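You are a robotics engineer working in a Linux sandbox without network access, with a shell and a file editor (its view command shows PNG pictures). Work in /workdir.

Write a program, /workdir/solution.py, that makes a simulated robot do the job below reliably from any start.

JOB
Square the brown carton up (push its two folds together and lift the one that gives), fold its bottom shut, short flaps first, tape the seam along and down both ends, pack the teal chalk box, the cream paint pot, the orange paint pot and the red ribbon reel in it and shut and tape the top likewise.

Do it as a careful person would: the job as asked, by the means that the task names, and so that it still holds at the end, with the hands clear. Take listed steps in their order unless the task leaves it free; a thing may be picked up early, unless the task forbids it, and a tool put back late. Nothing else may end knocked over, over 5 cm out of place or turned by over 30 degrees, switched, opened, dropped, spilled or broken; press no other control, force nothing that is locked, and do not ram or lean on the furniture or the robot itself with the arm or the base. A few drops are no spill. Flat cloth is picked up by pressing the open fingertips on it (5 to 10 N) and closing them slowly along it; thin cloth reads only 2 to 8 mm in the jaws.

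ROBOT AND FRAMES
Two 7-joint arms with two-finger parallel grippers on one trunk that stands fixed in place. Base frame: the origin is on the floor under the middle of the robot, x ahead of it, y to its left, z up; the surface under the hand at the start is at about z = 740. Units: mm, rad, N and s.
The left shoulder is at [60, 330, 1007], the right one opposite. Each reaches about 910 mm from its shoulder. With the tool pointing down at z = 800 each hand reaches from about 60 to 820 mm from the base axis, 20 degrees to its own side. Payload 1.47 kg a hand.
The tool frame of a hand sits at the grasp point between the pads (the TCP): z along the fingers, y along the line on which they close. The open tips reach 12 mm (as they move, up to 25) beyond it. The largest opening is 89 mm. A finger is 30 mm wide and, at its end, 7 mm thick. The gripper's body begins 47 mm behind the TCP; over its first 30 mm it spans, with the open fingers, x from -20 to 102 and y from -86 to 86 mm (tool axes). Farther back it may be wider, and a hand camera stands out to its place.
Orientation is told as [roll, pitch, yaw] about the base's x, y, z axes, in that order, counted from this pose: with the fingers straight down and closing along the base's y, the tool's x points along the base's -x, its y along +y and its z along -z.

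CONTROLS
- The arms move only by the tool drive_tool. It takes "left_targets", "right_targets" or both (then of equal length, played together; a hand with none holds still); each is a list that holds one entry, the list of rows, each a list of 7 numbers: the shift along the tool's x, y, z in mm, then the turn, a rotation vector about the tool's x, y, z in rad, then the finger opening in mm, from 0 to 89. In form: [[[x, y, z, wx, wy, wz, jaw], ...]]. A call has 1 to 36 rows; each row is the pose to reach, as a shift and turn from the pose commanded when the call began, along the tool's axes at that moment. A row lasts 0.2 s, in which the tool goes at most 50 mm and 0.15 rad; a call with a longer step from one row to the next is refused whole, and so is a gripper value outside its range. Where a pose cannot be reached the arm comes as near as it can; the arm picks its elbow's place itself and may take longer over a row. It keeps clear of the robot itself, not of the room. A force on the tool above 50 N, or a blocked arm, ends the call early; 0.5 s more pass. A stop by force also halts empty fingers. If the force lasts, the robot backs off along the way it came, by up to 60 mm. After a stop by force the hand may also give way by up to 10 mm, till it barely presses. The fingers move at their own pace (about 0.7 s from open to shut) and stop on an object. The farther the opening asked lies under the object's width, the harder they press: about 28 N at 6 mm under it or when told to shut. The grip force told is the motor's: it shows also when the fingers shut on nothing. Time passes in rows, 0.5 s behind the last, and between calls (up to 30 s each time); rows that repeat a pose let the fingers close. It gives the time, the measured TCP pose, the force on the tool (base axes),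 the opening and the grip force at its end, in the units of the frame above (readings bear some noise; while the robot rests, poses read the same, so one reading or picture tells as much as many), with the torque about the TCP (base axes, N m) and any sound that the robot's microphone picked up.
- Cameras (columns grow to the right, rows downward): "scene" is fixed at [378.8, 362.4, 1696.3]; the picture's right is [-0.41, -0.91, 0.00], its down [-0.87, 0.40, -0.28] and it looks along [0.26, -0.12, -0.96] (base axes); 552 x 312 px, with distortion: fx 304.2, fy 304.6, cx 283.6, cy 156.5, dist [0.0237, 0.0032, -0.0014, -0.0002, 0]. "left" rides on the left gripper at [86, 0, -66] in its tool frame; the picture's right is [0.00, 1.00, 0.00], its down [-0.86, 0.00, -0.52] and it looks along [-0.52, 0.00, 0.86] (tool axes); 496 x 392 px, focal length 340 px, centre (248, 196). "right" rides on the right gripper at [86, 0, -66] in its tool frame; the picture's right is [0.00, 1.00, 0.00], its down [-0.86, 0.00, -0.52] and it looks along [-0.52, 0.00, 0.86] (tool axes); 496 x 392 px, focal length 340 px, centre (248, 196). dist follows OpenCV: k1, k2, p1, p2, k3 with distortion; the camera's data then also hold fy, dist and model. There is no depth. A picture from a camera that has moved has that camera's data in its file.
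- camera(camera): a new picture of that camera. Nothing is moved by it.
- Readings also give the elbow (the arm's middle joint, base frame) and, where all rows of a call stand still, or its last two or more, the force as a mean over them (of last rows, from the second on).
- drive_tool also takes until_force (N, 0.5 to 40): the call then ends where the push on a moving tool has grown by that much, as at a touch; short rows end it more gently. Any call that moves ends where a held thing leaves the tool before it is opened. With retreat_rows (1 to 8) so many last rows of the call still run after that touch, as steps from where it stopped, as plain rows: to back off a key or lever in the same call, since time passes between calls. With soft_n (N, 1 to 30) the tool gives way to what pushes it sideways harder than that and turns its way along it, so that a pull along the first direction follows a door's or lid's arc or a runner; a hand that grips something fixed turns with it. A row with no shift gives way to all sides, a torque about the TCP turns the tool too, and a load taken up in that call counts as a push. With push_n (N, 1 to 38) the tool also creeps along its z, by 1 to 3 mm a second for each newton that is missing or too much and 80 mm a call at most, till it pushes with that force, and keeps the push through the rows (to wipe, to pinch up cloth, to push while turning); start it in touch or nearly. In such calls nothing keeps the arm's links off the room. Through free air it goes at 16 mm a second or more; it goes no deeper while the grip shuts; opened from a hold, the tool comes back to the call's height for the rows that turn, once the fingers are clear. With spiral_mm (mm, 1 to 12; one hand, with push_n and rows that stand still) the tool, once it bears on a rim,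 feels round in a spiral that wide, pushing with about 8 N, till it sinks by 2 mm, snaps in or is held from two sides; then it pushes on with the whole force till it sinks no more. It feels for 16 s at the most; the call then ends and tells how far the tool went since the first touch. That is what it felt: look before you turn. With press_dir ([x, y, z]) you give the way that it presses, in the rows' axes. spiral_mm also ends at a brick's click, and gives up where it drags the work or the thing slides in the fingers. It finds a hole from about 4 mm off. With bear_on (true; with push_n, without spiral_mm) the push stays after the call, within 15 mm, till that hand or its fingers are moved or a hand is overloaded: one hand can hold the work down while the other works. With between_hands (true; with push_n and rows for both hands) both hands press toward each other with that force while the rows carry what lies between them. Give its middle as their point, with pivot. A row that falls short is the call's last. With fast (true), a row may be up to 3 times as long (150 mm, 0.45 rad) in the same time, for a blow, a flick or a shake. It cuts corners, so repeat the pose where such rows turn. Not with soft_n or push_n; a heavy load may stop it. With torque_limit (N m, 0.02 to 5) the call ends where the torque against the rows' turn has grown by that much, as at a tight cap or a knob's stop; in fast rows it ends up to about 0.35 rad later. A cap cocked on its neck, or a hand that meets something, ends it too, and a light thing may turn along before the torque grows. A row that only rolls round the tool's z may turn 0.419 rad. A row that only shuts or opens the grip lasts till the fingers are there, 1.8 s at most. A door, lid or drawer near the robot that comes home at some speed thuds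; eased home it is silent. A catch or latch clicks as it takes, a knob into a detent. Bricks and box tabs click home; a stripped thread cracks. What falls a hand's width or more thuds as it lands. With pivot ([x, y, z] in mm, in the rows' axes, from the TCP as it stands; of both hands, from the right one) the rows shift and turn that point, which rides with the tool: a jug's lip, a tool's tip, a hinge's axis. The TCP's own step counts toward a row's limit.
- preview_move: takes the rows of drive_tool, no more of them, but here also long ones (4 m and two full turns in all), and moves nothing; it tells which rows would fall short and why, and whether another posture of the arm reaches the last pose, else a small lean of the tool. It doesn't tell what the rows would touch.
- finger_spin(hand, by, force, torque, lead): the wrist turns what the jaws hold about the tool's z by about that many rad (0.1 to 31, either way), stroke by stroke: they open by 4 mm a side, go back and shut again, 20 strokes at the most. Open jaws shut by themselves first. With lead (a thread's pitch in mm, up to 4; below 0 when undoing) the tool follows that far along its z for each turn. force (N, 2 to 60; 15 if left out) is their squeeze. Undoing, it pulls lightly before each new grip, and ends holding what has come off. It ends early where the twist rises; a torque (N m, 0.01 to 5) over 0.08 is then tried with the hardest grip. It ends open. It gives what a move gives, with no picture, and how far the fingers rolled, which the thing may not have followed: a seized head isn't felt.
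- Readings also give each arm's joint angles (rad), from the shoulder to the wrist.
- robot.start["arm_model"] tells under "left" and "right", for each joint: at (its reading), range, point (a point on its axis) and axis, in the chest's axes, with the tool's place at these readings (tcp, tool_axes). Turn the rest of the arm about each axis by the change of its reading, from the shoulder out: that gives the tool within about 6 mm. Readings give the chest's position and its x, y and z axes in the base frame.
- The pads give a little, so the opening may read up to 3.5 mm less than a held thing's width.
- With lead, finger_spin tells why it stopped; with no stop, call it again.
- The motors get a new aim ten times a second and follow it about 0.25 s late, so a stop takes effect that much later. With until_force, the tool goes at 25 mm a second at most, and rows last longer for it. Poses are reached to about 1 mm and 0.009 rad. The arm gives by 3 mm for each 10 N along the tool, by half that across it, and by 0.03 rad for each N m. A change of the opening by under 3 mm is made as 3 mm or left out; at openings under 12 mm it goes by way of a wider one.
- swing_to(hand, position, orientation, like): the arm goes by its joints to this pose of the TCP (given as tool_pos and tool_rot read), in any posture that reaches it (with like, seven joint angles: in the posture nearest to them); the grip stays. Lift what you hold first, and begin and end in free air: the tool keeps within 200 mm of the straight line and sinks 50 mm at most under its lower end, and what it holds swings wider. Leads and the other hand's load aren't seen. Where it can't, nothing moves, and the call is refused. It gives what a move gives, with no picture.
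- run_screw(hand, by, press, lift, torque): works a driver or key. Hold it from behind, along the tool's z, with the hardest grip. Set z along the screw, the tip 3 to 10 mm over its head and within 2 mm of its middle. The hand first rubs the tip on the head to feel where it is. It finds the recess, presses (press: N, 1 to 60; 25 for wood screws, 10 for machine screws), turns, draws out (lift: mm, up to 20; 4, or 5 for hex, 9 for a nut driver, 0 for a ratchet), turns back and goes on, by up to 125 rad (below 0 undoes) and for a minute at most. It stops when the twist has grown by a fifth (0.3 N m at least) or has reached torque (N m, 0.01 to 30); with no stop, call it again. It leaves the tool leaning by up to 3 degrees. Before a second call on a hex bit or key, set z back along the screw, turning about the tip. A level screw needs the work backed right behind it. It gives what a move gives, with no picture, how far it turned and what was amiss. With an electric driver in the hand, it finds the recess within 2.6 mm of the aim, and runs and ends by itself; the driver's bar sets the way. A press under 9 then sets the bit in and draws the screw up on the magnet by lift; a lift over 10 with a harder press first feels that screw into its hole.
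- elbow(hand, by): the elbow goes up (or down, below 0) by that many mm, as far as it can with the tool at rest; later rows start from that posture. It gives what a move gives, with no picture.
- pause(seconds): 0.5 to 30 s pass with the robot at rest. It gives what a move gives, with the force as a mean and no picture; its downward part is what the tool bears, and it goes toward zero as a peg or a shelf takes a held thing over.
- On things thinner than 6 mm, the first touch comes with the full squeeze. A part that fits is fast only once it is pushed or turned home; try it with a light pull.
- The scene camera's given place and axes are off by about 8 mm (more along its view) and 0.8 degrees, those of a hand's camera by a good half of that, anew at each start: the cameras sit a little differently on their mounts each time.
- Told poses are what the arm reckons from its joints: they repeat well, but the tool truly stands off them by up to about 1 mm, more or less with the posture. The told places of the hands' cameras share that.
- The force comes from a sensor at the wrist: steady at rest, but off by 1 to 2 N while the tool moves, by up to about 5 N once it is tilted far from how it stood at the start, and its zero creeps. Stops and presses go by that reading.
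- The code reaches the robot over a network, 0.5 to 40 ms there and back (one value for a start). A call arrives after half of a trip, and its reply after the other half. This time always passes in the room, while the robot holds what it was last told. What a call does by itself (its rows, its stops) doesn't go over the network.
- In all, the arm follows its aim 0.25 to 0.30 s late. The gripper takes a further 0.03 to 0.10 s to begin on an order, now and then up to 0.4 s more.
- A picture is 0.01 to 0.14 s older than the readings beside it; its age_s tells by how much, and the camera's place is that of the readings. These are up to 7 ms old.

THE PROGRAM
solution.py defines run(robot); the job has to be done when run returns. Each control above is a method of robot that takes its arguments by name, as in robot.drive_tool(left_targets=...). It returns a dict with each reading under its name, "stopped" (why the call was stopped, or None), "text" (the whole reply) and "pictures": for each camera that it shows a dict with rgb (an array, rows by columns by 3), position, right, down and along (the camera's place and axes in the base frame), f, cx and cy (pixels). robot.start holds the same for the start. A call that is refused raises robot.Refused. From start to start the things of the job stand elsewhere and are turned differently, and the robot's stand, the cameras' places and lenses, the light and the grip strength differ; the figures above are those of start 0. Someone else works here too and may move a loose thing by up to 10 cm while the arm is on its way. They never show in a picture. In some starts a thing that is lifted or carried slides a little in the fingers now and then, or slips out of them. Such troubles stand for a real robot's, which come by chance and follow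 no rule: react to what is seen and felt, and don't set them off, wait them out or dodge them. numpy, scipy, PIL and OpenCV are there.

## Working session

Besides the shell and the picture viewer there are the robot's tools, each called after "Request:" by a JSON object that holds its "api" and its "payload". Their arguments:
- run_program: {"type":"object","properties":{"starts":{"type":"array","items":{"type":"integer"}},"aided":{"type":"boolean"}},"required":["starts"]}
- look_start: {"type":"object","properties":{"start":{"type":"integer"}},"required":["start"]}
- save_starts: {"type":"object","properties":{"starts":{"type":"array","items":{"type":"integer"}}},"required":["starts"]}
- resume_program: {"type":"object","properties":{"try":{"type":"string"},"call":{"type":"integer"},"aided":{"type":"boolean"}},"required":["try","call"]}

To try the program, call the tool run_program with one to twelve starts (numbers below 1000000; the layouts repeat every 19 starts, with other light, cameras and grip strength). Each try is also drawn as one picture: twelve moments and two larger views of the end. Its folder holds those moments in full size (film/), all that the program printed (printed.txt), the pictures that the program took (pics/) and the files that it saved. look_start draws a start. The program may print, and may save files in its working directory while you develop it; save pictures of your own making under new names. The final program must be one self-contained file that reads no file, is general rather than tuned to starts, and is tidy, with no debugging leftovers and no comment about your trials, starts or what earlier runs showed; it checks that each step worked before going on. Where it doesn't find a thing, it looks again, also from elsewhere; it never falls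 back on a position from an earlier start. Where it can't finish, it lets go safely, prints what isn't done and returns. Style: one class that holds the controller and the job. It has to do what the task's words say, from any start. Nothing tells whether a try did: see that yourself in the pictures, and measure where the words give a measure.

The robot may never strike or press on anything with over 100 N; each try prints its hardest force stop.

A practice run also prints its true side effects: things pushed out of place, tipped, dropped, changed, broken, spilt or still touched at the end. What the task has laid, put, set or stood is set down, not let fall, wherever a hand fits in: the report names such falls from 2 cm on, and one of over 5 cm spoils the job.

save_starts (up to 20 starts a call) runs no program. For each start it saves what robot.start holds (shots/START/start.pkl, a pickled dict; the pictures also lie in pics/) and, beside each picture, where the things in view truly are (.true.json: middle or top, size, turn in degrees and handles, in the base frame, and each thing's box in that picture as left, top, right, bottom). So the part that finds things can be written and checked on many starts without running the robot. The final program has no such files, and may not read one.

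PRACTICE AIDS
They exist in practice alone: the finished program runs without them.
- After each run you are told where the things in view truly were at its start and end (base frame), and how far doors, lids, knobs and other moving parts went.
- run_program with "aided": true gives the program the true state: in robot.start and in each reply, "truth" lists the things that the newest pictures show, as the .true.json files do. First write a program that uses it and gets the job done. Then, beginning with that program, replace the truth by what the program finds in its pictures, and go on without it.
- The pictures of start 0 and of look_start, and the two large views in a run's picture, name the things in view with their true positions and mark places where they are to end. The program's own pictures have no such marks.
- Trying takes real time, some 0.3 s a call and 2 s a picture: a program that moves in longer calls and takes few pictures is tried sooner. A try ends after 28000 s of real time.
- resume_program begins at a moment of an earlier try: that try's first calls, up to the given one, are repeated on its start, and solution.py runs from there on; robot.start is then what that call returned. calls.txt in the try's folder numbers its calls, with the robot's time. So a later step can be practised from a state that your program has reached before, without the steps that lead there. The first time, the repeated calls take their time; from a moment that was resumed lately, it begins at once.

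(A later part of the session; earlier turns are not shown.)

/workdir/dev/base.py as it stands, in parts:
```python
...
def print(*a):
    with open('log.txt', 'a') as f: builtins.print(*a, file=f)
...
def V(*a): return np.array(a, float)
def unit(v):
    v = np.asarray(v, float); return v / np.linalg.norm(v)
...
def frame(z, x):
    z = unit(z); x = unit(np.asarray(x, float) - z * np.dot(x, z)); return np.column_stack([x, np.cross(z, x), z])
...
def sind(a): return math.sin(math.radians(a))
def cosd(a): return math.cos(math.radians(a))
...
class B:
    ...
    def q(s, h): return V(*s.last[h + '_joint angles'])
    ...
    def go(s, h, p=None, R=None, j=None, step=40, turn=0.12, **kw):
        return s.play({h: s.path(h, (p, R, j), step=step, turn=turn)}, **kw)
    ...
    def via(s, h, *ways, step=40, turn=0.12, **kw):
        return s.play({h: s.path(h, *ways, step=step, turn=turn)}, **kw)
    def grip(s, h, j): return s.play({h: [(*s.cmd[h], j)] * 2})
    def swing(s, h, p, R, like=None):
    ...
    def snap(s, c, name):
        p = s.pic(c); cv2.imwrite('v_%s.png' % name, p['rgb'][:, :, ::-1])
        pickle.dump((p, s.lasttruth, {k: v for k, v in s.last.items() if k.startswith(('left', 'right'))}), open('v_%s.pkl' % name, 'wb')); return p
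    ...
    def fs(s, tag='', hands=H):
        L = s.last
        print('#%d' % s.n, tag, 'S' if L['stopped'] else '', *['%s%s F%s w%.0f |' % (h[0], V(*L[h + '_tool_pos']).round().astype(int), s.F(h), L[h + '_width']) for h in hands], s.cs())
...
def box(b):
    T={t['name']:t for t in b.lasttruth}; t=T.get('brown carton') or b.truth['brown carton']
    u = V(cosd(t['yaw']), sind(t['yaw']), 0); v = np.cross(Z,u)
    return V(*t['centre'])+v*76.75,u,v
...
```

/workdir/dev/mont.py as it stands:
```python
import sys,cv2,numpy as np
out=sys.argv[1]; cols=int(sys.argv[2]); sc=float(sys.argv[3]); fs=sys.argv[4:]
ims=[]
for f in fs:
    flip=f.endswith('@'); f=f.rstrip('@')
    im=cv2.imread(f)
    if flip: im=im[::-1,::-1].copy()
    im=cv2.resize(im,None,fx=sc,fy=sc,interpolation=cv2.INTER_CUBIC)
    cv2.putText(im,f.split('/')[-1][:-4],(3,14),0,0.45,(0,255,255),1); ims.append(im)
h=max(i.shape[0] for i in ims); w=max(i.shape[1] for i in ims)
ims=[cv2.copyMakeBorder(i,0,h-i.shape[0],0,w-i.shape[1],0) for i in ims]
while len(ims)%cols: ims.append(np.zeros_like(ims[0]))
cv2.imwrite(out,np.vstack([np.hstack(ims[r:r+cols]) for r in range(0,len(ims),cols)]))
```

```bash
cd /workdir; for f in e6 e7 e8 e10 e11 e14; do echo "#### $f"; cat dev/$f.py; done
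```

```text
#### e6
def square(b, top=140):
    t = b.truth['brown carton']; c = V(*t['centre']); c[2]=740
    u = V(cosd(t['yaw']), sind(t['yaw']), 0); v = np.cross(Z,u)
    fl=c-110*u; fr=c+260*u
    L=lambda p,ta=5: hp(p,-u,ta); Rr=lambda p: hp(p,u,15,cam=-1)
    b.swing('right',*Rr(fr+8*u+Z*150)[:2]); b.swing('left',*L(fl-8*u+Z*150)[:2])
    b.duo((L(fl-8*u+Z*15),Rr(fr+8*u+Z*20)))
    for h in H: b.by(h,-Z*25,step=2,until_force=3)
    b.by('left',Z*0.5); b.by('right',Z*2.0)
    b.by('left',u*8,step=3); b.by('right',-u*25,step=2,until_force=4); b.fs('push')
    tl=b.cmd['left'][0]+b.cmd['left'][1]@V(-13.6,0,tipz(60)); tr=b.cmd['right'][0]+b.cmd['right'][1]@V(13.6,0,tipz(60))
    print(tl-fl,tr-fr,(tr-tl)@u)
    def way(th,pre,ta,sh=0):
        za=30*(sind(ta)-sind(5)); ph=math.degrees(math.asin(za/220))
        A=tl+u*sh+Z*za
        C=tr+u*(sh-150*(1-cosd(th-ph)))+Z*(150*(sind(th-ph)-sind(2))-min(2,th/20))
        d=unit(C-A)
        return L(A+d*pre*V(1,1,0),ta), Rr(C-d*pre)
    def st(*W): b.duo(*[way(*w) for w in W],step=6,turn=.04); b.fs(W[-1])
    st((2,14,5)); st((6,14,5),(10,11,5)); st((15,8,5),(20,6,5)); st((30,4,5),(45,2,5,20),(60,1,5,50)); st((75,1,9,90),(88,1,15,110))
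    sh=110
    def C(th,r): return tr+u*(sh-150+r*cosd(th))+Z*(r*sind(th)-150*sind(2))
    b.go('right',*Rr(C(87,145.5)),step=3); b.fs('press')
    b.via('left',(b.cmd['left'][0]-u*10-Z*3,),(b.cmd['left'][0]-u*30+Z*60,),(b.cmd['left'][0]-u*70+Z*200,),step=20); b.fs('left off')
    for ths in ([95,105,115],[125,top-5,top]):
        b.via('right',*[Rr(C(th,146.5)) for th in ths],step=6); b.fs(ths,['right'])
    for th in (125,110,100,90,80):
        b.go('right',*Rr(C(th,147.5)),step=6); b.fs(th,['right'])
    b.by('right',u*10+Z*10,step=4); b.fs(); b.by('right',Z*50); b.take(b.r.pause(seconds=10)); b.fs()
def run(robot):
    b = B(robot)
    square(b)
    print(robot.preview_move(right_targets=[[[0,0,-20,0,0,0,60]]]))
    b.snap('scene','s'); b.fs()
#### e7
def lineup(b, c, u, d, gap):
    return hp(c-u*(113.5+gap),-u,20,d), hp(c+u*(113.5+gap),u,20,d)
def run(robot):
    b = B(robot); b.jaw={h:60 for h in H}
    t = b.truth['brown carton']; th=82
    u = V(cosd(t['yaw']), sind(t['yaw']), 0); v = np.cross(Z,u)
    c = V(*t['centre']); c[2]=740+78.5; c+=u*75*cosd(th)
    D=lambda ph: v*sind(ph)-Z*cosd(ph)
    l,r=lineup(b,c+Z*150,u,D(45),25)
    b.swing('left',*l[:2]); b.swing('right',*r[:2]); print(b.q('left').round(2).tolist(),b.q('right').round(2).tolist())
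    b.duo(lineup(b,c,u,D(45),25)); b.fs('beside')
    b.duo(lineup(b,c,u,D(45),0),step=6); b.fs('touch')
    b.duo(lineup(b,c,u,D(45),-4),step=2); b.fs('squeeze')
    b.duo(lineup(b,c+Z*75,u,D(45),-4),step=15); b.fs('lift'); b.snap('scene','a')
    b.duo(*[lineup(b,c+Z*75,u,D(p),-4) for p in range(40,-46,-5)],turn=.1); b.fs('turn'); b.snap('scene','b'); print(b.q('left').round(2).tolist(),b.q('right').round(2).tolist())
    e=c.copy(); e[2]=740+124
    b.duo(lineup(b,e+Z*4,u,D(-45),-4),step=10); b.fs('low')
    b.duo(lineup(b,e,u,D(-45),-4),step=2); b.fs('down')
    b.duo(lineup(b,e,u,D(-45),3),step=2); b.fs('open')
    b.duo(lineup(b,e,u,D(-45),25),lineup(b,e+Z*150,u,D(-30),35),step=15); b.fs('away'); b.snap('scene','c'); b.snap('left','l'); b.fs()
    for t in b.lasttruth:
        if 'carton' in t['name']: print(t['name'],t.get('centre'),t.get('now'))
#### e8
def flap(hinge, o, al, rho, tau, w=60, off=0):
    R = palm(o,tau); f = Z*cosd(al)-o*sind(al); n = o*cosd(al)+Z*sind(al)
    tip = hinge+f*rho+n*(3.5+off+15*abs(R[:,0]@n))
    return (tip-R[:,2]*tipz(w),R,w)
def run(robot):
    b = B(robot); b.jaw={h:60 for h in H}; b.snap('scene','0')
    t = b.truth['brown carton']
    u = V(cosd(t['yaw']), sind(t['yaw']), 0); v = np.cross(Z,u)
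    c = V(*t['centre'])+v*76.75
    S=lambda al,rho,tau,off=0,dz=0: tuple(flap(c+o*110+Z*(44.5+dz),o,al,rho,tau,off=off) for o in (-u,u))
    b.duo(S(0,55,20,10,40),S(0,55,20,10)); b.fs('ready')
    for al in (15,30,45,60,75,90,105,120,135):
        b.duo(S(al-7.5,55-al/15,20-al/15),S(al,55-al/15,20-al/15),step=8); b.fs(al)
    b.snap('scene','a')
    for al in (120,105,90,75,60):
        b.duo(S(al,50,12),step=8); b.fs(al)
    b.duo(S(60,50,20,0,60)); b.fs('off'); b.snap('scene','b'); b.snap('left','l'); b.take(robot.pause(seconds=10)); b.fs()
#### e10
def box(b):
    T={t['name']:t for t in b.lasttruth}; t=T['brown carton']
    u = V(cosd(t['yaw']), sind(t['yaw']), 0); v = np.cross(Z,u)
    return V(*t['centre'])+v*76.75,u,v
def run(robot):
    b = B(robot); b.jaw={h:60 for h in H}; b.snap('scene','0')
    c,u,v=box(b); yaw=b.truth['brown carton']['yaw']
    b.go('left',V(450,300,1100))
    def G(c,yaw,dz=0,j=30):
        u=V(cosd(yaw),sind(yaw),0); v=np.cross(Z,u)
        return c-v*76.75+Z*(124+dz), frame(-Z,u), j
    b.via('right',G(c,yaw,60),G(c,yaw,0),step=25); b.grip('right',0); b.fs('grip',['right'])
    c2=V(470,20,c[2])
    b.via('right',*[G(c+(c2-c)*k/8,yaw+(-15-yaw)*k/8,0,0) for k in range(1,9)],step=15,turn=.08); b.fs('turned',['right'])
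    b.grip('right',30); b.by('right',Z*60); b.by('right',V(0,-120,0)); b.snap('scene','a'); b.fs()
    c,u,v=box(b)
    RA=frame(-Z*cosd(22)-v*sind(22),-v)
    A=lambda h,x=12: (c+v*x+Z*(48+h)-RA@V(-15,0,tipz(89)),RA,89)
    b.swing('left',*A(130)[:2]); b.go('left',*A(45,0)); b.snap('left','l0'); b.snap('scene','b'); b.fs('over')
    for h,x in ((30,10),(15,25),(0,35),(-8,35)):
        b.go('left',*A(h,x),step=5); b.fs(h)
    RB=palm(-v,30)
    F=lambda al,rho=62,off=0,dz=0: flap(c-v*75+u*0+Z*(48+dz),-v,al,rho,RB,40,off)
    b.via('right',F(0,off=25,dz=40),F(0,off=12)); b.fs('ready')
    for al in (5,15,25,40,55,70,90):
        b.via('right',F(al-5),F(al),step=5); b.fs(al)
        if np.linalg.norm(b.F('right'))>15: break
    b.snap('scene','c')
#### e11
def box(b):
    T={t['name']:t for t in b.lasttruth}; t=T['brown carton']
    u = V(cosd(t['yaw']), sind(t['yaw']), 0); v = np.cross(Z,u)
    return V(*t['centre'])+v*76.75,u,v
def run(robot):
    b = B(robot); b.snap('scene','0')
    c,u,v=box(b)
    RA=frame(-Z*cosd(17)-v*sind(17),-v)
    A=lambda h,x=42: (c+v*x+Z*(48+h)-RA@V(-15,0,tipz(89)),RA,89)
    b.swing('left',*A(130)[:2]); b.go('left',*A(45)); b.fs('over')
    b.go('left',*A(-6),step=5); b.fs('hold')
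    RB=palm(-v,30)
    F=lambda al,rho=60,off=0,dz=0: flap(c-v*75-u*72+Z*(48+dz),-v,al,rho,RB,0,off)
    b.via('right',F(0,off=25,dz=40),F(0,off=12)); b.fs('ready')
    for al in (15,30,45,62):
        b.via('right',F(al-7),F(al),step=5); b.fs(al)
        if np.linalg.norm(b.F('right'))>15: return
    b.snap('scene','a')
    b.via('left',A(25),A(120,60),step=15); b.fs('A off')
    b.via('right',F(75),F(90),step=5); b.fs(90); b.by('right',-Z*2); b.fs()
    c,u,v=box(b)
    RL=frame(-Z*cosd(30)-v*sind(30),u)
    G=lambda al,rho=62,off=0,dz=0: flap(c+v*75-u*72+Z*(48+dz),v,al,rho,RL,0,off)
    b.via('left',G(0,off=25,dz=60),G(0,off=12)); b.fs('ready')
    for al in (15,30,45,60,75,90):
        b.via('left',G(al-7),G(al),step=5); b.fs(al)
        if np.linalg.norm(b.F('left'))>15: return
    b.by('left',-Z*2); b.fs(); b.snap('scene','b')
    b.duo((G(70),F(70)),(G(45),F(45)),(G(30,off=10),F(30,off=10)),(G(30,off=30,dz=60),F(30,off=30,dz=60)),step=10); b.fs('free'); b.take(robot.pause(seconds=10)); b.fs()
    b.snap('scene','c'); b.snap('left','l')
#### e14
def run(robot):
    b = B(robot); b.snap('scene','0')
    c,u,v=box(b); t=-u
    g = b.truth['red tape gun']; G = rot(Z, g['yaw']); o=V(*g['centre']); P0=V(-62,-17,1); p = o+G@P0
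    R=G@frame(V(sind(20),0,-cosd(20)),X)
    b.by('right',V(0,-150,0)); b.swing('right', p+V(0,0,150), R); b.go('right', p+V(0,0,60), j=45); b.snap('right','r0'); b.go('right', p, step=15, until_force=6); b.gs('down'); print(b.q('right').round(2).tolist())
    b.grip('right',20); b.gs('grip'); print(inhand(b))
    nose=o+G@V(150,-17,-29)
    for a in (5,10,20,30,38):
        b.go('right',nose+rot(G@Y,a)@(p-nose),step=6); b.gs(a); print(inhand(b))
    b.grip('right',0); b.snap('right','r1')
    b.by('right',V(0,0,200),step=20); b.gs('up'); print(inhand(b)); b.snap('right','r2')
    holdflaps(b)
    c,u,v=box(b); t=-u; top=c+Z*51.5
    s=top+u*(113.5+12+12)-Z*52
    print([q.round(2).tolist() for q in b.arm['right'].solve(*gun(s+Z*120,t,95)[:2])],b.q('right').round(2).tolist())
    b.go('right',*gun(s+Z*120-v*120,t,95),turn=.1); b.go('right',*gun(s+Z*120,t,95),step=20); b.gs('over');print(b.q('right').round(2).tolist()); print(inhand(b))
    b.snap('scene','b'); b.snap('left','l'); b.snap('right','r')
```

```bash
cd /workdir; for f in e20 e21 e22; do echo "#### $f"; cat dev/$f.py; done; cat dev/vis.py dev/mk.sh dev/lg.sh dev/mv.sh; tail -5 runs/033_start1/calls.txt
```

```text
#### e20
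def run(robot):
    b = B(robot); b.jaw['left']=33; b.snap('scene','0'); print(inhand(b))
    c,u,v=box(b); t=-u; top=c+Z*51.5
    b.by('left',-Z*3,step=2)
    at=lambda s,h,be: gun(top+u*s+Z*h,t,be)
    def rp(tag): 
        f=b.F('right')-F0; print(tag,'u %.1f up %.1f T %.2f w %.1f'%(f@u,f[2],V(*b.last['right_torque'])@v,b.last['right_width']),b.F('left'),b.last.get('heard')); return f
    mv(b,'right',at(137,30,88),at(137,-62,88),step=15); F0=b.F('right')
    d=8
    for k in range(3):
        mv(b,'right',at(125.5-d,-62,88),step=4); f=rp(('wall',d))@u
        if abs(f-5)<.3: break
        d+=(5-f)/.4
    mv(b,'right',at(125.5-d,-8,88),step=8); rp('up')
    s0=125.5-d+5/.4
    mv(b,'right',*[at(s0-14+(14-12*cosd(a)**2)*cosd(a)-a/90*4,-3+14*sind(a),88) for a in range(15,91,15)],step=4); rp('corner')
    h=11
    for s,be in ((103,88),(103,88),(80,86),(55,84)):
        mv(b,'right',at(s,h,be),step=8); f=rp((s,h))[2]; h-=(7.5-f)*.45
    b.via('left',(b.cmd['left'][0]+Z*30,),(b.cmd['left'][0]+Z*60+v*170,),step=25)
    for s,be in ((20,70),(-30,60),(-70,55),(-108,50)):
        mv(b,'right',at(s,h,be),step=10); f=rp((s,h))[2]; h-=(7.5-f)*(.45+2.1*cosd(be+9)**2)
    RL=frame(-Z*cosd(20)-v*sind(20),u)
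    hp_=lambda h:(top+v*45+u*30+Z*h-RL@V(0,-9,tipz(0)),RL,0)
    b.go('left',*hp_(60)); b.go('left',*hp_(5),step=15); mv(b,'left',hp_(-3),step=2); rp('left holds'); print(b.q('left').round(1).tolist())
    mv(b,'right',at(-112,20,45),at(-132,12,36),at(-134,-12,34),step=6,turn=.05,hold=5); F0=b.F('right'); print(b.q('right').round(2).tolist(),b.pose('right')[0]-b.cmd['right'][0])
    d=4
    for k in range(4):
        mv(b,'right',at(-125.5+d,-12,34),step=4); f=-rp(('wall',d))@u
        if abs(f-5)<.3: break
        d+=(5-f)*1.4
    for h in (-30,-55):
        mv(b,'right',at(-125.5+d,h,34),step=8); f=-rp((h,d))@u; d+=(5-f)*1.4
    print(b.q('right').round(2).tolist()); b.snap('scene','a')
    for be in (40,45,50,55,60,65,70):
        r=mv(b,'right',at(-125.5+d-2,-55,be),step=8); rp(be)
        if 'rip' not in r.get('heard','rip'): break
    b.snap('scene','b'); print(inhand(b))
#### e21
def run(robot):
    b = B(robot); b.snap('scene','0'); print(inhand(b))
    c,u,v=box(b); t=-u; top=c+Z*51.5; F0=V(0,-.6,-4.3)
    at=lambda s,h,be: gun(top+u*s+Z*h,t,be)
    def rp(tag): 
        f=b.F('right')-F0; print(tag,'u %.1f up %.1f T %.2f w %.1f'%(f@u,f[2],V(*b.last['right_torque'])@v,b.last['right_width']),b.F('left'),b.last.get('heard'),b.cs()[:18]); return f
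    for k in range(6):
        mv(b,'left',(b.cmd['left'][0]-Z*min(4,(16-b.F('left')[2])*.3),),step=2)
        if b.F('left')[2]>14: break
    rp('left'); print(b.pose('left')[0])
    mv(b,'right',at(-112,24,50)); b.sync('right')
    mv(b,'right',at(-132,14,36),at(-134,-12,34),step=6,turn=.05,hold=5); F0=b.F('right'); print(b.q('right').round(2).tolist(),b.pose('right')[0]-b.cmd['right'][0])
    d=4
    for k in range(4):
        mv(b,'right',at(-125.5+d,-12,34),step=4); f=-rp(('wall',d))@u
        if abs(f-5)<.3: break
        d+=(5-f)*1.4
    for h in (-30,-55):
        mv(b,'right',at(-125.5+d,h,34),step=8); f=-rp((h,d))@u; d+=(5-f)*1.4
    print(b.q('right').round(2).tolist()); b.snap('scene','a')
    for be in (38,42,46,50,55,60,65,70):
        r=mv(b,'right',at(-125.5+d,-55,be),step=8); rp(be)
        if 'snap' in r.get('heard',''): break
    mv(b,'right',at(-160,-45,be),at(-170,60,be),step=15); rp('off'); print(inhand(b))
    b.go('right',b.cmd['right'][0]-v*200+u*100)
    b.by('left',Z*60)
    peek(b,'left',top-u*260+v*30+Z*90,top-u*113-Z*30,'b')
#### e22
def tumble(b,c0,y0,c1,y1,half,zc,d0=55,tau=25):
    def P(c,yaw,ph,gap):
        u=V(cosd(yaw),sind(yaw),0); v=np.cross(Z,u); d=u*sind(ph)-Z*cosd(ph)
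        return hp(c+v*(half+gap),v,tau,d),hp(c-v*(half+gap),-v,tau,d)
    b.duo(P(c0+Z*150,y0,20,30),P(c0+Z*30,y0,d0,25),P(c0,y0,d0,25),step=30); b.fs('beside'); print(b.q('left').round(1).tolist(),b.q('right').round(1).tolist())
    b.duo(P(c0,y0,d0,2),step=6); b.duo(P(c0,y0,d0,-4),step=2); b.fs('squeeze')
    up=lambda c:V(c[0],c[1],zc)
    b.duo(P(up(c0),y0,d0,-4),*[P(up(c0+(c1-c0)*k/18),y0+(y1-y0)*k/18,d0-5*k,-4) for k in range(1,19)],step=15,turn=.1); b.fs('turned'); print(b.q('left').round(1).tolist(),b.q('right').round(1).tolist())
    b.duo(P(c1+Z*5,y1,d0-90,-4),step=10); b.fs('low'); b.duo(P(c1,y1,d0-90,-4),step=2); b.fs('down')
    b.duo(P(c1,y1,d0-90,3),step=2); b.duo(P(c1,y1,d0-90,25),P(c1+Z*120,y1,0,35),step=15); b.fs('away')
def run(robot):
    b = B(robot); b.snap('scene','0'); print(inhand(b))
    c,u,v=box(b); yaw=b.truth['brown carton']['yaw']
    b.go('left',c+v*200+Z*220,palm(v,10),60)
    G = rot(Z, 14); o=V(459,-300,769); R=G@frame(V(sind(20),0,-cosd(20)),X); p=o+G@V(-65,-17,0); nose=o+G@V(150,-17,-29)
    arc=lambda a: nose+rot(G@Y,a)@(p-nose)
    b.go('right',*gun(V(450,-150,980),-u,85),turn=.1); b.go('right',arc(30)+Z*150,R,turn=.1); b.gs('over'); print(inhand(b),b.q('right').round(1).tolist())
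    b.go('right',arc(27),step=20); b.go('right',arc(22),step=3); b.gs('touch'); b.grip('right',20)
    b.via('right',*[(arc(a),) for a in (18,14,10,6,3,0)],step=6); b.gs('flat'); b.grip('right',45); b.by('right',Z*200); b.gs('free')
    b.swing('right',c-v*200+Z*220,palm(-v,10))
    tumble(b,c,yaw,V(530,40,853.5),0,78.5,920); b.snap('scene','a')
    tumble(b,V(530,40,853.5),0,V(500,40,791.5),0,78.5,875); b.snap('scene','b')
import numpy as np, cv2, json, pickle
def proj(cam,P):
    d=np.asarray(P,float)-np.array(cam['position'])
    z=d@np.array(cam['along']); x=d@np.array(cam['right'])/z; y=d@np.array(cam['down'])/z
    if cam.get('dist') is not None:
        k1,k2,p1,p2,k3=cam['dist']; r2=np.minimum(x*x+y*y,3); g=1+k1*r2+k2*r2*r2+k3*r2**3
        x,y=x*g+2*p1*x*y+p2*(r2+2*x*x), y*g+p1*(r2+2*y*y)+2*p2*x*y
    u=cam['cx']+cam['f']*x; v=cam['cy']+cam.get('fy',cam['f'])*y
    return np.stack([np.where(z>1,u,-1e4),np.where(z>1,v,-1e4)],-1)
def rect(cam,o,ax,ay,nx,ny):
    # pixel (r,c) -> o + c*ax + r*ay
    c,r=np.meshgrid(np.arange(nx),np.arange(ny))
    uv=proj(cam,np.array(o)+c[...,None]*np.array(ax)+r[...,None]*np.array(ay)).astype(np.float32)
    return cv2.remap(cam['rgb'],uv[...,0]-0.5,uv[...,1]-0.5,cv2.INTER_CUBIC)
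def load(path):
    cam=json.load(open(path+'.json')); cam['rgb']=cv2.imread(path+'.png')[:,:,::-1].copy(); return cam
#!/bin/bash
cd /workdir; cat "$@" > solution.py; python3 -m py_compile solution.py
#!/bin/bash
cd /workdir; d=$(ls -d runs/* | tail -1); echo $d; cut -c1-${1:-250} $d/log.txt; tail -5 $d/printed.txt | cut -c1-250
#!/bin/bash
# mv.sh cols scale names...
cd /workdir; d=$(ls -d runs/* | tail -1); cd $d; c=$1; s=$2; shift 2; fs=""
for n in "$@"; do if [[ $n == *@ ]]; then fs="$fs v_${n%@}.png@"; else fs="$fs v_$n.png"; fi; done
python3 /workdir/dev/mont.py /workdir/pics/m.png $c $s $fs
191 349.2 s drive_tool
192 350.4 s drive_tool
193 351.7 s drive_tool
194 354.6 s drive_tool
195 354.6 s camera
```

View /workdir/pics/all_a.png

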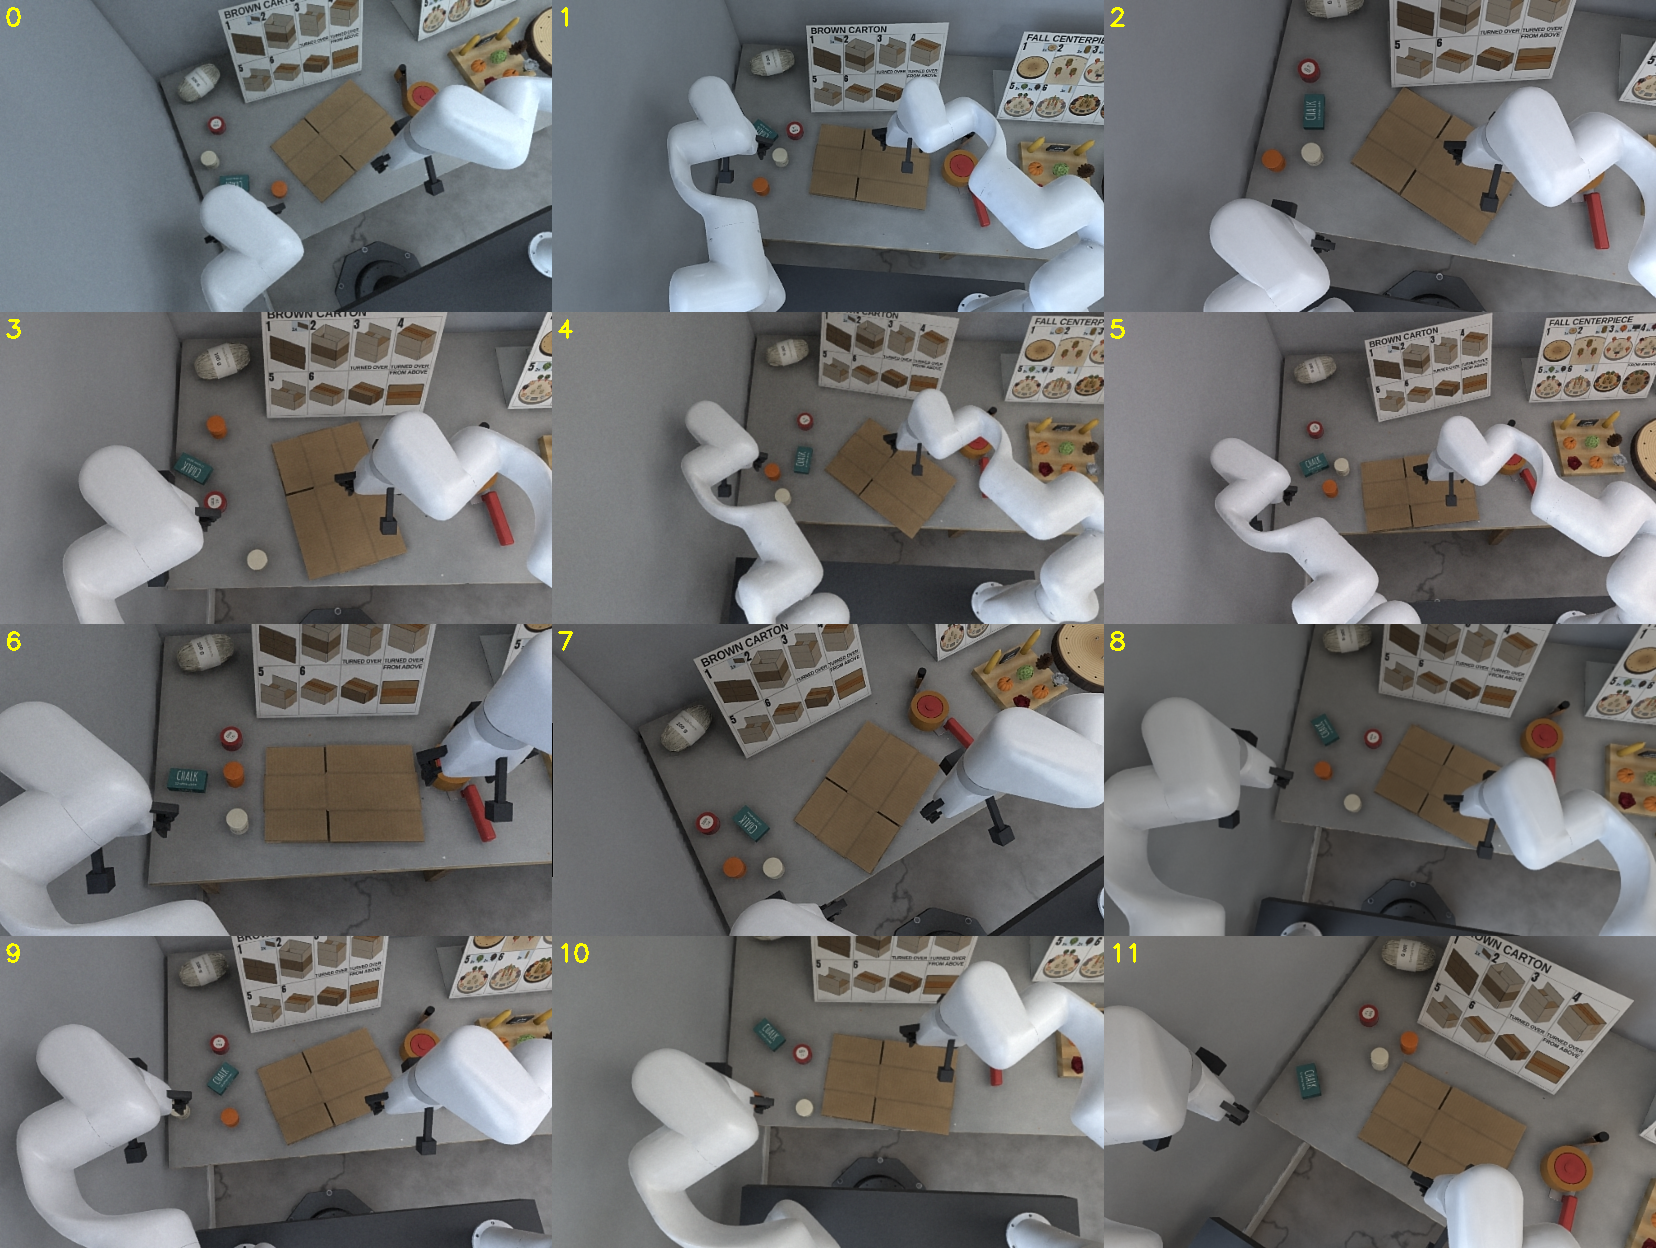

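```bash
cd /workdir
cat > dev/e23.py <<'E'
def run(robot):
    b = B(robot); b.jaw={h:60 for h in H}; b.snap('scene','0')
    c,u,v=box(b); u=X; v=Y; print(c)
    b.go('right',V(450,-200,1050),frame(-Z,X))
    def tool(d,lean): return frame(-Z*cosd(lean)+d*sind(lean),d)   # lean>0: away from the camera
    def pack(name,w,zg,d,lean,x,d2,zf,off=0):
        t=b.truth[name]; p=V(*t['centre']); p[2]=740+zg; p-=d*off
        R=tool(d,lean); R2=tool(d2,lean)
        b.go('left',V(*b.cmd['left'][0][:2],1010))
        a0=math.degrees(math.atan2(b.cmd['left'][1][1,0],b.cmd['left'][1][0,0]))
        b.via('left',(V(p[0],p[1],1010),tool(V(cosd(a0/2+math.degrees(math.atan2(d[1],d[0]))/2),sind(a0/2+math.degrees(math.atan2(d[1],d[0]))/2),0),0)),(p+Z*130,R,w+25)); b.snap('left',name[:4]+'0')
        b.go('left',p,step=20); b.grip('left',0); b.fs(name,['left']); print(b.last['left_finger_force'],b.q('left').round(1).tolist())
        e=V(c[0],c[1],zf+zg)+u*x-d2*off
        b.via('left',(V(p[0],p[1],985),),(V(e[0],e[1]+100,985),tool(unit(d+d2-Y*.3),lean)),(V(e[0],e[1],985),R2)); b.snap('left',name[:4]+'1'); b.fs('over',['left']); print(b.q('left').round(1).tolist())
        b.go('left',e+Z*8,step=15); b.fs('in',['left']); b.go('left',e-Z*6,step=2,until_force=2.5); b.fs('down',['left']); print(e)
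        b.grip('left',w+6); b.snap('scene',name[:4]+'2'); b.fs('open',['left'])
        b.go('left',V(e[0],e[1],985),step=20); b.snap('left',name[:4]+'3'); b.fs('up',['left'])
        print([(t['name'],t['centre'],t.get('tilt')) for t in b.lasttruth if t['name']==name])
    print([(k,t['centre'],t.get('yaw'),t.get('size')) for k,t in b.truth.items() if 'carton' not in k])
    y=b.truth['teal chalk box']['yaw']
    b.swing('left',V(480,230,1050),tool(X,0))
    pack('teal chalk box',50,16,V(cosd(y),sind(y),0),10,0,X,747,8)
    pack('red ribbon reel',54,20,X,10,-5,X,771)
    pack('cream paint pot',47,42,X,-20,-76,X,747)
    pack('orange paint pot',47,42,-Y,-20,76,-X,747)
    b.go('left',V(450,250,1050)); b.snap('scene','z')
E
dev/mk.sh dev/base.py dev/e23.py
```

```text
(no output)
```

Request:
{"api": "resume_program", "payload": {"try": "033_start1", "call": 195, "aided": true}}

```text
start 1: the program crashed; ended at 375 s after 13 calls; force stops 0; side effects: kit chalk is still touched; picture: runs/034_start1/film.png
truly, at the start (base frame, mm): brown carton middle [499.0, 70.0, 742.0], turned -95.0 degrees; teal chalk box middle [579.0, 355.0, 752.0], turned 55.0 degrees; brown carton inside top [457.0, 73.0, 819.0], turned -95.0 degrees; cream paint pot middle [490.0, 285.0, 767.0], turned 79.0 degrees; orange paint pot middle [388.0, 333.0, 767.0], turned 154.0 degrees; red ribbon reel middle [592.0, 251.0, 755.0], turned 109.0 degrees; brown carton back wall middle [487.0, -80.0, 751.0], turned to 178.0 degrees (shut 90.0, open 0.0); brown carton back bottom flap middle [401.0, -73.0, 751.0], turned to 0.0 degrees (shut 90.0, open 0.0); brown carton back top flap middle [573.0, -87.0, 751.0], turned to 0.0 degrees (shut 90.0, open 0.0);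 brown carton front bottom flap middle [413.0, 76.0, 742.0], turned to -0.0 degrees (shut 90.0, open 0.0); brown carton left wall middle [502.0, 105.0, 748.0], turned to 2.0 degrees (shut 90.0, open 0.0); brown carton left bottom flap middle [420.0, 111.0, 748.0], turned to 0.0 degrees (shut 90.0, open 0.0); brown carton front top flap middle [585.0, 63.0, 742.0], turned to -0.0 degrees (shut 90.0, open 0.0); red tape gun middle [459.0, -300.0, 769.0], turned 14.0 degrees; brown carton left top flap middle [584.0, 98.0, 748.0], turned to 0.0 degrees (shut 90.0, open 0.0); carton leaflet middle [784.0, 4.0, 873.0], turned -85.0 degrees
truly, at the end (base frame, mm): brown carton middle [501.0, -36.0, 790.0], turned 180.0 degrees; teal chalk box middle [506.0, -105.0, 951.0], turned 1.0 degrees; brown carton inside top [501.0, 40.0, 748.0], turned 180.0 degrees; orange paint pot middle [388.0, 333.0, 767.0], turned 154.0 degrees; red ribbon reel middle [592.0, 251.0, 755.0], turned 109.0 degrees; brown carton front top flap middle [501.0, -36.0, 876.0], turned to -0.0 degrees (shut 90.0, open 0.0); brown carton right top flap middle [389.0, 41.0, 872.0], turned to 0.1 degrees (shut 90.0, open 0.0); brown carton left top flap middle [613.0, 40.0, 872.0], turned to 0.0 degrees (shut 90.0, open 0.0); brown carton back top flap middle [501.0, 117.0, 876.0], turned to 0.6 degrees (shut 90.0, open 0.0); brown carton front bottom flap middle [501.0, 2.0, 742.0], turned to 90.2 degrees (shut 90.0, open 0.0); brown carton right wall middle [389.0, 41.0, 790.0], turned to 89.8 degrees (shut 90.0, open 0.0); brown carton left wall middle [613.0, 40.0, 790.0], turned to 89.8 degrees (shut 90.0, open 0.0); brown carton right bottom flap middle [427.0, 41.0, 746.0], turned to 89.9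 degrees (shut 90.0, open 0.0); brown carton left bottom flap middle [575.0, 40.0, 746.0], turned to 89.9 degrees (shut 90.0, open 0.0); brown carton back wall middle [501.0, 117.0, 790.0], turned to 90.2 degrees (shut 90.0, open 0.0); brown carton back bottom flap middle [501.0, 79.0, 742.0], turned to 90.2 degrees (shut 90.0, open 0.0)
truly, parts that move: brown carton back wall turns from 90 (shut) to 0 (open) degrees: 178 at the start, 90.2 to 178 on the way, 90.2 at the end; brown carton back bottom flap turns from 90 (shut) to 0 (open) degrees: 0 at the start, 0 to 90.3 on the way, 90.2 at the end; brown carton back top flap turns from 90 (shut) to 0 (open) degrees: 0 at the start, 0 to 0.6 on the way, 0.6 at the end; brown carton front bottom flap turns from 90 (shut) to 0 (open) degrees: -0 at the start, -0 to 90.2 on the way, 90.2 at the end; brown carton left wall turns from 90 (shut) to 0 (open) degrees: 2 at the start, 2 to 89.8 on the way, 89.8 at the end; brown carton left bottom flap turns from 90 (shut) to 0 (open) degrees: 0 at the start, 0 to 90 on the way, 89.9 at the end; brown carton front top flap turns from 90 (shut) to 0 (open) degrees: -0 at the start, -0 to -0 on the way, -0 at the end; brown carton left top flap turns from 90 (shut) to 0 (open) degrees: 0 at the start, 0 to 0 on the way, 0 at the end
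Traceback (most recent call last):
  File "solution.py", line 231, in run
    pack('teal chalk box',50,16,V(cosd(y),sind(y),0),10,0,X,747,8)
    ~~~~^^^^^^^^^^^^^^^^^^^^^^^^^^^^^^^^^^^^^^^^^^^^^^^^^^^^^^^^^^
  File "solution.py", line 224, in pack
    b.go('left',e+Z*8,step=15); b.fs('in',['left']); b.go('left',e-Z*6,step=2,until_force=2.5); b.fs('down',['left']); print(e)
                                                     ~~~~^^^^^^^^^^^^^^^^^^^^^^^^^^^^^^^^^^^^^
  File "solution.py", line 127, in go
    return s.play({h: s.path(h, (p, R, j), step=step, turn=turn)}, **kw)
           ~~~~~~^^^^^^^^^^^^^^^^^^^^^^^^^^^^^^^^^^^^^^^^^^^^^^^^^^^^^^^
  File "solution.py", line 94, in play
    rep = s.take(s.r.drive_tool(**a, **kw))
                 ~~~~~~~~~~~~~~^^^^^^^^^^^
Refused: row 1 steps farther than a row can; nothing moved
```

```bash
cd /workdir; dev/lg.sh 700
```

```text
runs/034_start1
[ 501.  -112.8  790. ]
[('teal chalk box', [579.0, 355.0, 752.0], 55.0, [88.0, 50.0, 24.0]), ('cream paint pot', [490.0, 285.0, 767.0], 79.0, [47.0, 47.0, 54.0]), ('orange paint pot', [388.0, 333.0, 767.0], 154.0, [47.0, 47.0, 54.0])]
#8 teal chalk box  l[577 349 765] F[-6.3  0.6 18.4] w50 | C[501 -36 790] y180 t90 bB=90.2 lB=89.9 lW=89.8 rB=89.9
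19.4 [0.2, 0.4, -0.2, 2.1, -0.1, 0.5, 1.1]
   OFF left [ 6.4 11.  -1.6] 0.039 q [0.602, 0.405, 0.258, 1.508, -0.223, 1.127, 0.946] ['left hand out of reach, approached as far as the arm can: row 19 (row 19: the arm would meet the other arm; short by 6.0 mm and 0.017 rad)']
#10 over  l[ 499 -102  983] F[ 6.2  8.7 -2.4] w50 | C[501 -36 790] y180 t90 bB=90.2 fB=90.2 lB=89.9 lW=89.8 rB=89.9 rW=89.8
[0.6, 0.4, 0.3, 1.5, -0.2, 1.1, 0.9]
   OFF left [  6.4   8.2 193.9] 0.012 q [0.599, 0.424, 0.262, 1.534, -0.22, 1.084, 0.946] ['left hand out of reach, approached as far as the arm can: row 2 (row 2: the arm would meet the other arm; short by 4.0 mm and 0.0 rad)']
#11 in  l[ 499 -105  965] F[8.1 6.  5.3] w50 | C[501 -36 790] y180 t90 bB=90.2 fB=90.2 lB=89.9 lW=89.8 rB=89.9 rW=89.8
   OFF left [ 2.3  2.4 70.9] 0.003 q [0.599, 0.424, 0.262, 1.536, -0.22, 1.082, 0.946] ['left hand out of reach, approached as far as the arm can: row 2 (row 2: the arm would meet the other arm; short by 3.0 mm and 0.0 rad)']
    return self._answer()
           ~~~~~~~~~~~~^^
Refused: row 1 steps farther than a row can; nothing moved
```

```bash
cd /workdir; python3 - <<'E'
s=open('dev/e23.py').read()
s=s.replace("c,u,v=box(b); u=X; v=Y; print(c)","c=V(501,40.3,790); u=X; v=Y")
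s=s.replace("box',50,16","box',50,30").replace("reel',54,20","reel',54,31").replace("47,42","47,48")
open('dev/e23.py','w').write(s)
s=open('dev/base.py').read()
s=s.replace("""    return V(*t['centre'])+v*76.75,u,v""","""    sg=1
    k=T.get('brown carton inside top') or b.truth.get('brown carton inside top')
    if k and (V(*k['centre'])-V(*t['centre']))@v<0: sg=-1
    c=V(*t['centre'])+v*76.75*sg
    if u[0]<-.3: u,v=-u,-v
    return c,u,v""")
open('dev/base.py','w').write(s)
E
dev/mk.sh dev/base.py dev/e23.py
```

```text
(no output)
```

Request:
{"api": "resume_program", "payload": {"try": "033_start1", "call": 195, "aided": true}}

```text
start 1: the program ran to its end; ended at 445 s after 58 calls; force stops 2, the hardest at 69 N; side effects: none; picture: runs/035_start1/film.png
truly, at the start (base frame, mm): brown carton middle [499.0, 70.0, 742.0], turned -95.0 degrees; teal chalk box middle [579.0, 355.0, 752.0], turned 55.0 degrees; brown carton inside top [457.0, 73.0, 819.0], turned -95.0 degrees; cream paint pot middle [490.0, 285.0, 767.0], turned 79.0 degrees; orange paint pot middle [388.0, 333.0, 767.0], turned 154.0 degrees; red ribbon reel middle [592.0, 251.0, 755.0], turned 109.0 degrees; brown carton back wall middle [487.0, -80.0, 751.0], turned to 178.0 degrees (shut 90.0, open 0.0); brown carton back bottom flap middle [401.0, -73.0, 751.0], turned to 0.0 degrees (shut 90.0, open 0.0); brown carton back top flap middle [573.0, -87.0, 751.0], turned to 0.0 degrees (shut 90.0, open 0.0); brown carton front bottom flap middle [413.0, 76.0, 742.0], turned to -0.0 degrees (shut 90.0, open 0.0); brown carton left wall middle [502.0, 105.0, 748.0], turned to 2.0 degrees (shut 90.0, open 0.0); brown carton left bottom flap middle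 [420.0, 111.0, 748.0], turned to 0.0 degrees (shut 90.0, open 0.0); brown carton front top flap middle [585.0, 63.0, 742.0], turned to -0.0 degrees (shut 90.0, open 0.0); red tape gun middle [459.0, -300.0, 769.0], turned 14.0 degrees; brown carton left top flap middle [584.0, 98.0, 748.0], turned to 0.0 degrees (shut 90.0, open 0.0); carton leaflet middle [784.0, 4.0, 873.0], turned -85.0 degrees
truly, at the end (base frame, mm): brown carton middle [580.0, 224.0, 742.0], turned 160.0 degrees; teal chalk box middle [518.0, 33.0, 752.0], turned -3.0 degrees; orange paint pot middle [627.0, 36.0, 763.0], turned 87.0 degrees; brown carton back wall middle [586.0, 223.0, 896.0], turned to 87.7 degrees (shut 90.0, open 0.0); brown carton back top flap middle [557.0, 144.0, 883.0], turned to 20.3 degrees (shut 90.0, open 0.0); brown carton right wall middle [478.0, 262.0, 819.0], turned to 92.3 degrees (shut 90.0, open 0.0); brown carton right top flap middle [449.0, 184.0, 820.0], turned to -0.4 degrees (shut 90.0, open 0.0); brown carton front top flap middle [550.0, 142.0, 742.0], turned to -1.4 degrees (shut 90.0, open 0.0); brown carton left top flap middle [660.0, 107.0, 820.0], turned to 0.0 degrees (shut 90.0, open 0.0); orange pumpkin pick middle [500.0, -508.0, 782.0], turned -121.0 degrees; red tape gun middle [778.0, -378.0, 767.0], turned 176.0 degrees
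truly, parts that move: brown carton back wall turns from 90 (shut) to 0 (open) degrees: 178 at the start, 87.7 to 178 on the way, 87.7 at the end; brown carton back bottom flap turns from 90 (shut) to 0 (open) degrees: 0 at the start, 0 to 90.2 on the way, 90.2 at the end; brown carton back top flap turns from 90 (shut) to 0 (open) degrees: 0 at the start, -1.8 to 43 on the way, 20.3 at the end; brown carton front bottom flap turns from 90 (shut) to 0 (open) degrees: -0 at the start, -0 to 90.2 on the way, 90.1 at the end; brown carton left wall turns from 90 (shut) to 0 (open) degrees: 2 at the start, 2 to 92.3 on the way, 92.3 at the end; brown carton left bottom flap turns from 90 (shut) to 0 (open) degrees: 0 at the start, 0 to 89.9 on the way, 89.9 at the end; brown carton front top flap turns from 90 (shut) to 0 (open) degrees: -0 at the start, -5.9 to 0.3 on the way, -1.4 at the end; brown carton left top flap turns from 90 (shut) to 0 (open) degrees: 0 at the start, 0 to 0 on the way, 0 at the end
```

```bash
cd /workdir; dev/lg.sh 130
```

```text
runs/035_start1
[('teal chalk box', [579.0, 355.0, 752.0], 55.0, [88.0, 50.0, 24.0]), ('cream paint pot', [490.0, 285.0, 767.0], 79.0, [47.0, 47.0
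#8 teal chalk box  l[575 348 770] F[-0.1  0.2 -0.3] w50 | C[501 -36 790] y180 t90 bB=90.2 lB=89.9 lW=89.8 rB=89.9
19.6 [0.2, 0.4, -0.2, 2.2, -0.2, 0.5, 1.1]
#10 over  l[493  40 984] F[ 0.2  0.3 -1.3] w50 | C[501 -36 790] y180 t90 bB=90.2 fB=90.2 lW=89.8 rB=89.9 rW=89.8
[0.5, 0.1, 0.2, 2.0, -0.1, 1.0, 0.7]
#11 in  l[494  41 785] F[ 0.5  0.5 -1. ] w50 | C[501 -36 790] y180 t90 bB=90.2 fB=90.2 lB=89.9 lW=89.8 rB=89.9 rW=89.8
#12 down S l[494  41 777] F[ 0.4  0.8 -0.4] w50 | C[501 -37 790] y180 t90 bB=90.2 fB=90.2 lB=89.9 lW=89.8 rB=89.9 rW=89.8
[493.   40.3 777. ]
#14 open  l[494  41 777] F[-0.1  0.5 -0.1] w54 | C[501 -37 790] y180 t90 bB=90.2 fB=90.2 lB=89.9 lW=89.8 rB=89.9 rW=89.8
#16 up  l[492  40 985] F[ 0.2  0.7 -2.5] w54 | C[486 -36 981] y-180 t89 bB=90.2 fB=90.2 lB=89.9 lW=89.8 rB=89.9 rW=89.8
[('teal chalk box', [478.0, 41.0, 952.0], 17)]
STOP stopped in row 7 (left hand): the force on the tool passed its limit at 69 N (th
#21 red ribbon reel  l[604 249 828] F[0.5 0.9 0.5] w50 | C[600 172 826] y-180 t90 bB=90.2 bT=-1.4 fB=90.2 lB=89.9 lW=89.8 rB=89.9 
19.8 [0.2, 0.3, -0.0, 2.1, -0.0, 0.5, 0.2]
#23 over  l[496  41 984] F[ 0.3  0.2 -1.4] w50 | C[563 106 786] y178 t68 bB=90.2 bT=-1.3 fB=90.2 fT=-1 lB=89.9 lW=89.8 rB=89.9 rW=
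[0.4, 0.1, 0.2, 2.0, -0.1, 1.0, 0.7]
#24 in  l[496  40 809] F[ 0.1  0.4 -1.7] w50 | C[575 183 744] y157 t3 bB=90.2 fB=90.2 fT=-5.9 lB=89.9 lW=89.8 rB=89.9 rW=89.8
#25 down  l[496  41 795] F[ 0.2  0.1 -1.4] w50 | C[575 184 744] y157 t3 bB=90.2 bT=1.3 fB=90.2 fT=-5.8 lB=89.9 lW=89.8 rB=89.9 rW=
[496.   40.3 802. ]
#27 open  l[496  40 795] F[ 0.4  0.7 -0.3] w60 | C[575 184 744] y157 t2 bB=90.2 bT=1.1 fB=90.2 fT=-5.6 lB=89.9 lW=89.8 rB=89.9 rW=
#29 up  l[495  41 984] F[ 0.3  0.5 -0.6] w60 | C[574 186 743] y158 t2 bT=-1.1 fB=90.2 fT=-3.6 lW=89.8 rW=89.8
[]
STOP stopped in row 5 (left hand): the force on the tool passed its limit at 68 N (th
#34 cream paint pot  l[498 277 893] F[-1.9 -0.4  8.8] w34 | C[573 187 747] y156 t6 bB=90.2 bT=-1.1 fB=90.2 fT=-5.9 lW=92.3 rW=92.3
9.6 [0.1, 0.2, -0.0, 2.0, 0.1, 1.3, 0.0]
STOP stopped in row 3 (left hand): the held thing left the tool; the commanded pose i
#37 over  l[426  40 985] F[ 0.1 -0.1 -0.3] w34 | C[574 188 743] y156 t2 bT=-1 fB=90.1 fT=-4.3 lW=92.3 rW=92.3
[0.4, 0.2, 0.2, 1.7, 0.2, 1.5, 0.6]
#38 in  l[424  41 803] F[ 0.  -0.3 -0.4] w34 | C[574 188 743] y156 t2 bT=-1 fB=90.1 fT=-4.3 lW=92.3 rW=92.3
#39 down  l[425  41 788] F[ 0.1 -0.2 -0.4] w34 | C[574 188 743] y156 t2 bT=-1 fB=90.1 fT=-4.3 lW=92.3 rW=92.3
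[425.   40.3 795. ]
#41 open  l[425  41 789] F[ 0.1 -0.3 -0.3] w53 | C[574 188 743] y156 t2 bT=-1 fB=90.1 fT=-4.3 lW=92.3 rW=92.3
#43 up  l[425  41 985] F[ 0.1 -0.1 -0.2] w53 | C[574 188 743] y156 t2 bT=-1 fB=90.1 fT=-4.1 lW=92.3 rW=92.3
[]
#48 orange paint pot  l[388 334 788] F[ 0.2  0.4 -0.4] w46 | C[574 188 743] y156 t2 bT=-1 fB=90.1 fT=-4.1 lW=92.3 rW=92.3
20.0 [0.2, -0.0, -0.1, 2.7, -0.6, 0.6, -0.9]
#50 over  l[577  40 985] F[ 0.8  0.7 -1.1] w46 | C[574 188 743] y156 t2 bT=-1 fB=90.1 fT=-4.1 lW=92.3 rW=92.3
[0.4, 0.2, 0.2, 1.8, -0.3, 0.8, -2.4]
#51 in  l[579  40 811] F[-0.9  1.8 11.7] w46 | C[577 205 742] y160 t0 bT=43 fB=90.1 lW=92.3 rW=92.3
#52 down S l[579  39 811] F[ 0.8 -1.1  2.7] w46 | C[577 205 742] y160 t0 bT=41.3 fB=90.1 lW=92.3 rW=92.3
[577.   40.3 795. ]
#54 open  l[579  38 812] F[ 0.1 -0.2  2.4] w53 | C[578 213 742] y160 t0 bT=36.8 fB=90.1 lW=92.3 rW=92.3
   OFF left [-0.5  4.2 -0.3] 0.019 q [0.403, 0.188, 0.166, 1.862, -0.293, 0.815, -2.407] []
#56 up  l[576  44 985] F[ 0.3  0.7 -0.1] w53 | C[580 224 742] y160 t1 bT=20.3 fB=90.1 fT=-1.4 lW=92.3 rW=92.3
[('orange paint pot', [627.0, 36.0, 763.0], 89)]
```

```bash
cd /workdir; dev/mv.sh 2 1.5 teal2 teal3; python3 - <<'E'
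import cv2
a=cv2.imread('/workdir/runs/035_start1/v_teal2.png'); b=cv2.imread('/workdir/runs/035_start1/v_teal3.png'); c=cv2.imread('/workdir/runs/035_start1/v_teal1.png')
import numpy as np
a=cv2.resize(a[60:256,180:428],None,fx=2,fy=2,interpolation=cv2.INTER_CUBIC)
cv2.imwrite('/workdir/pics/m.png',np.hstack([c,a,b]))
E
```

```text
(no output)
```

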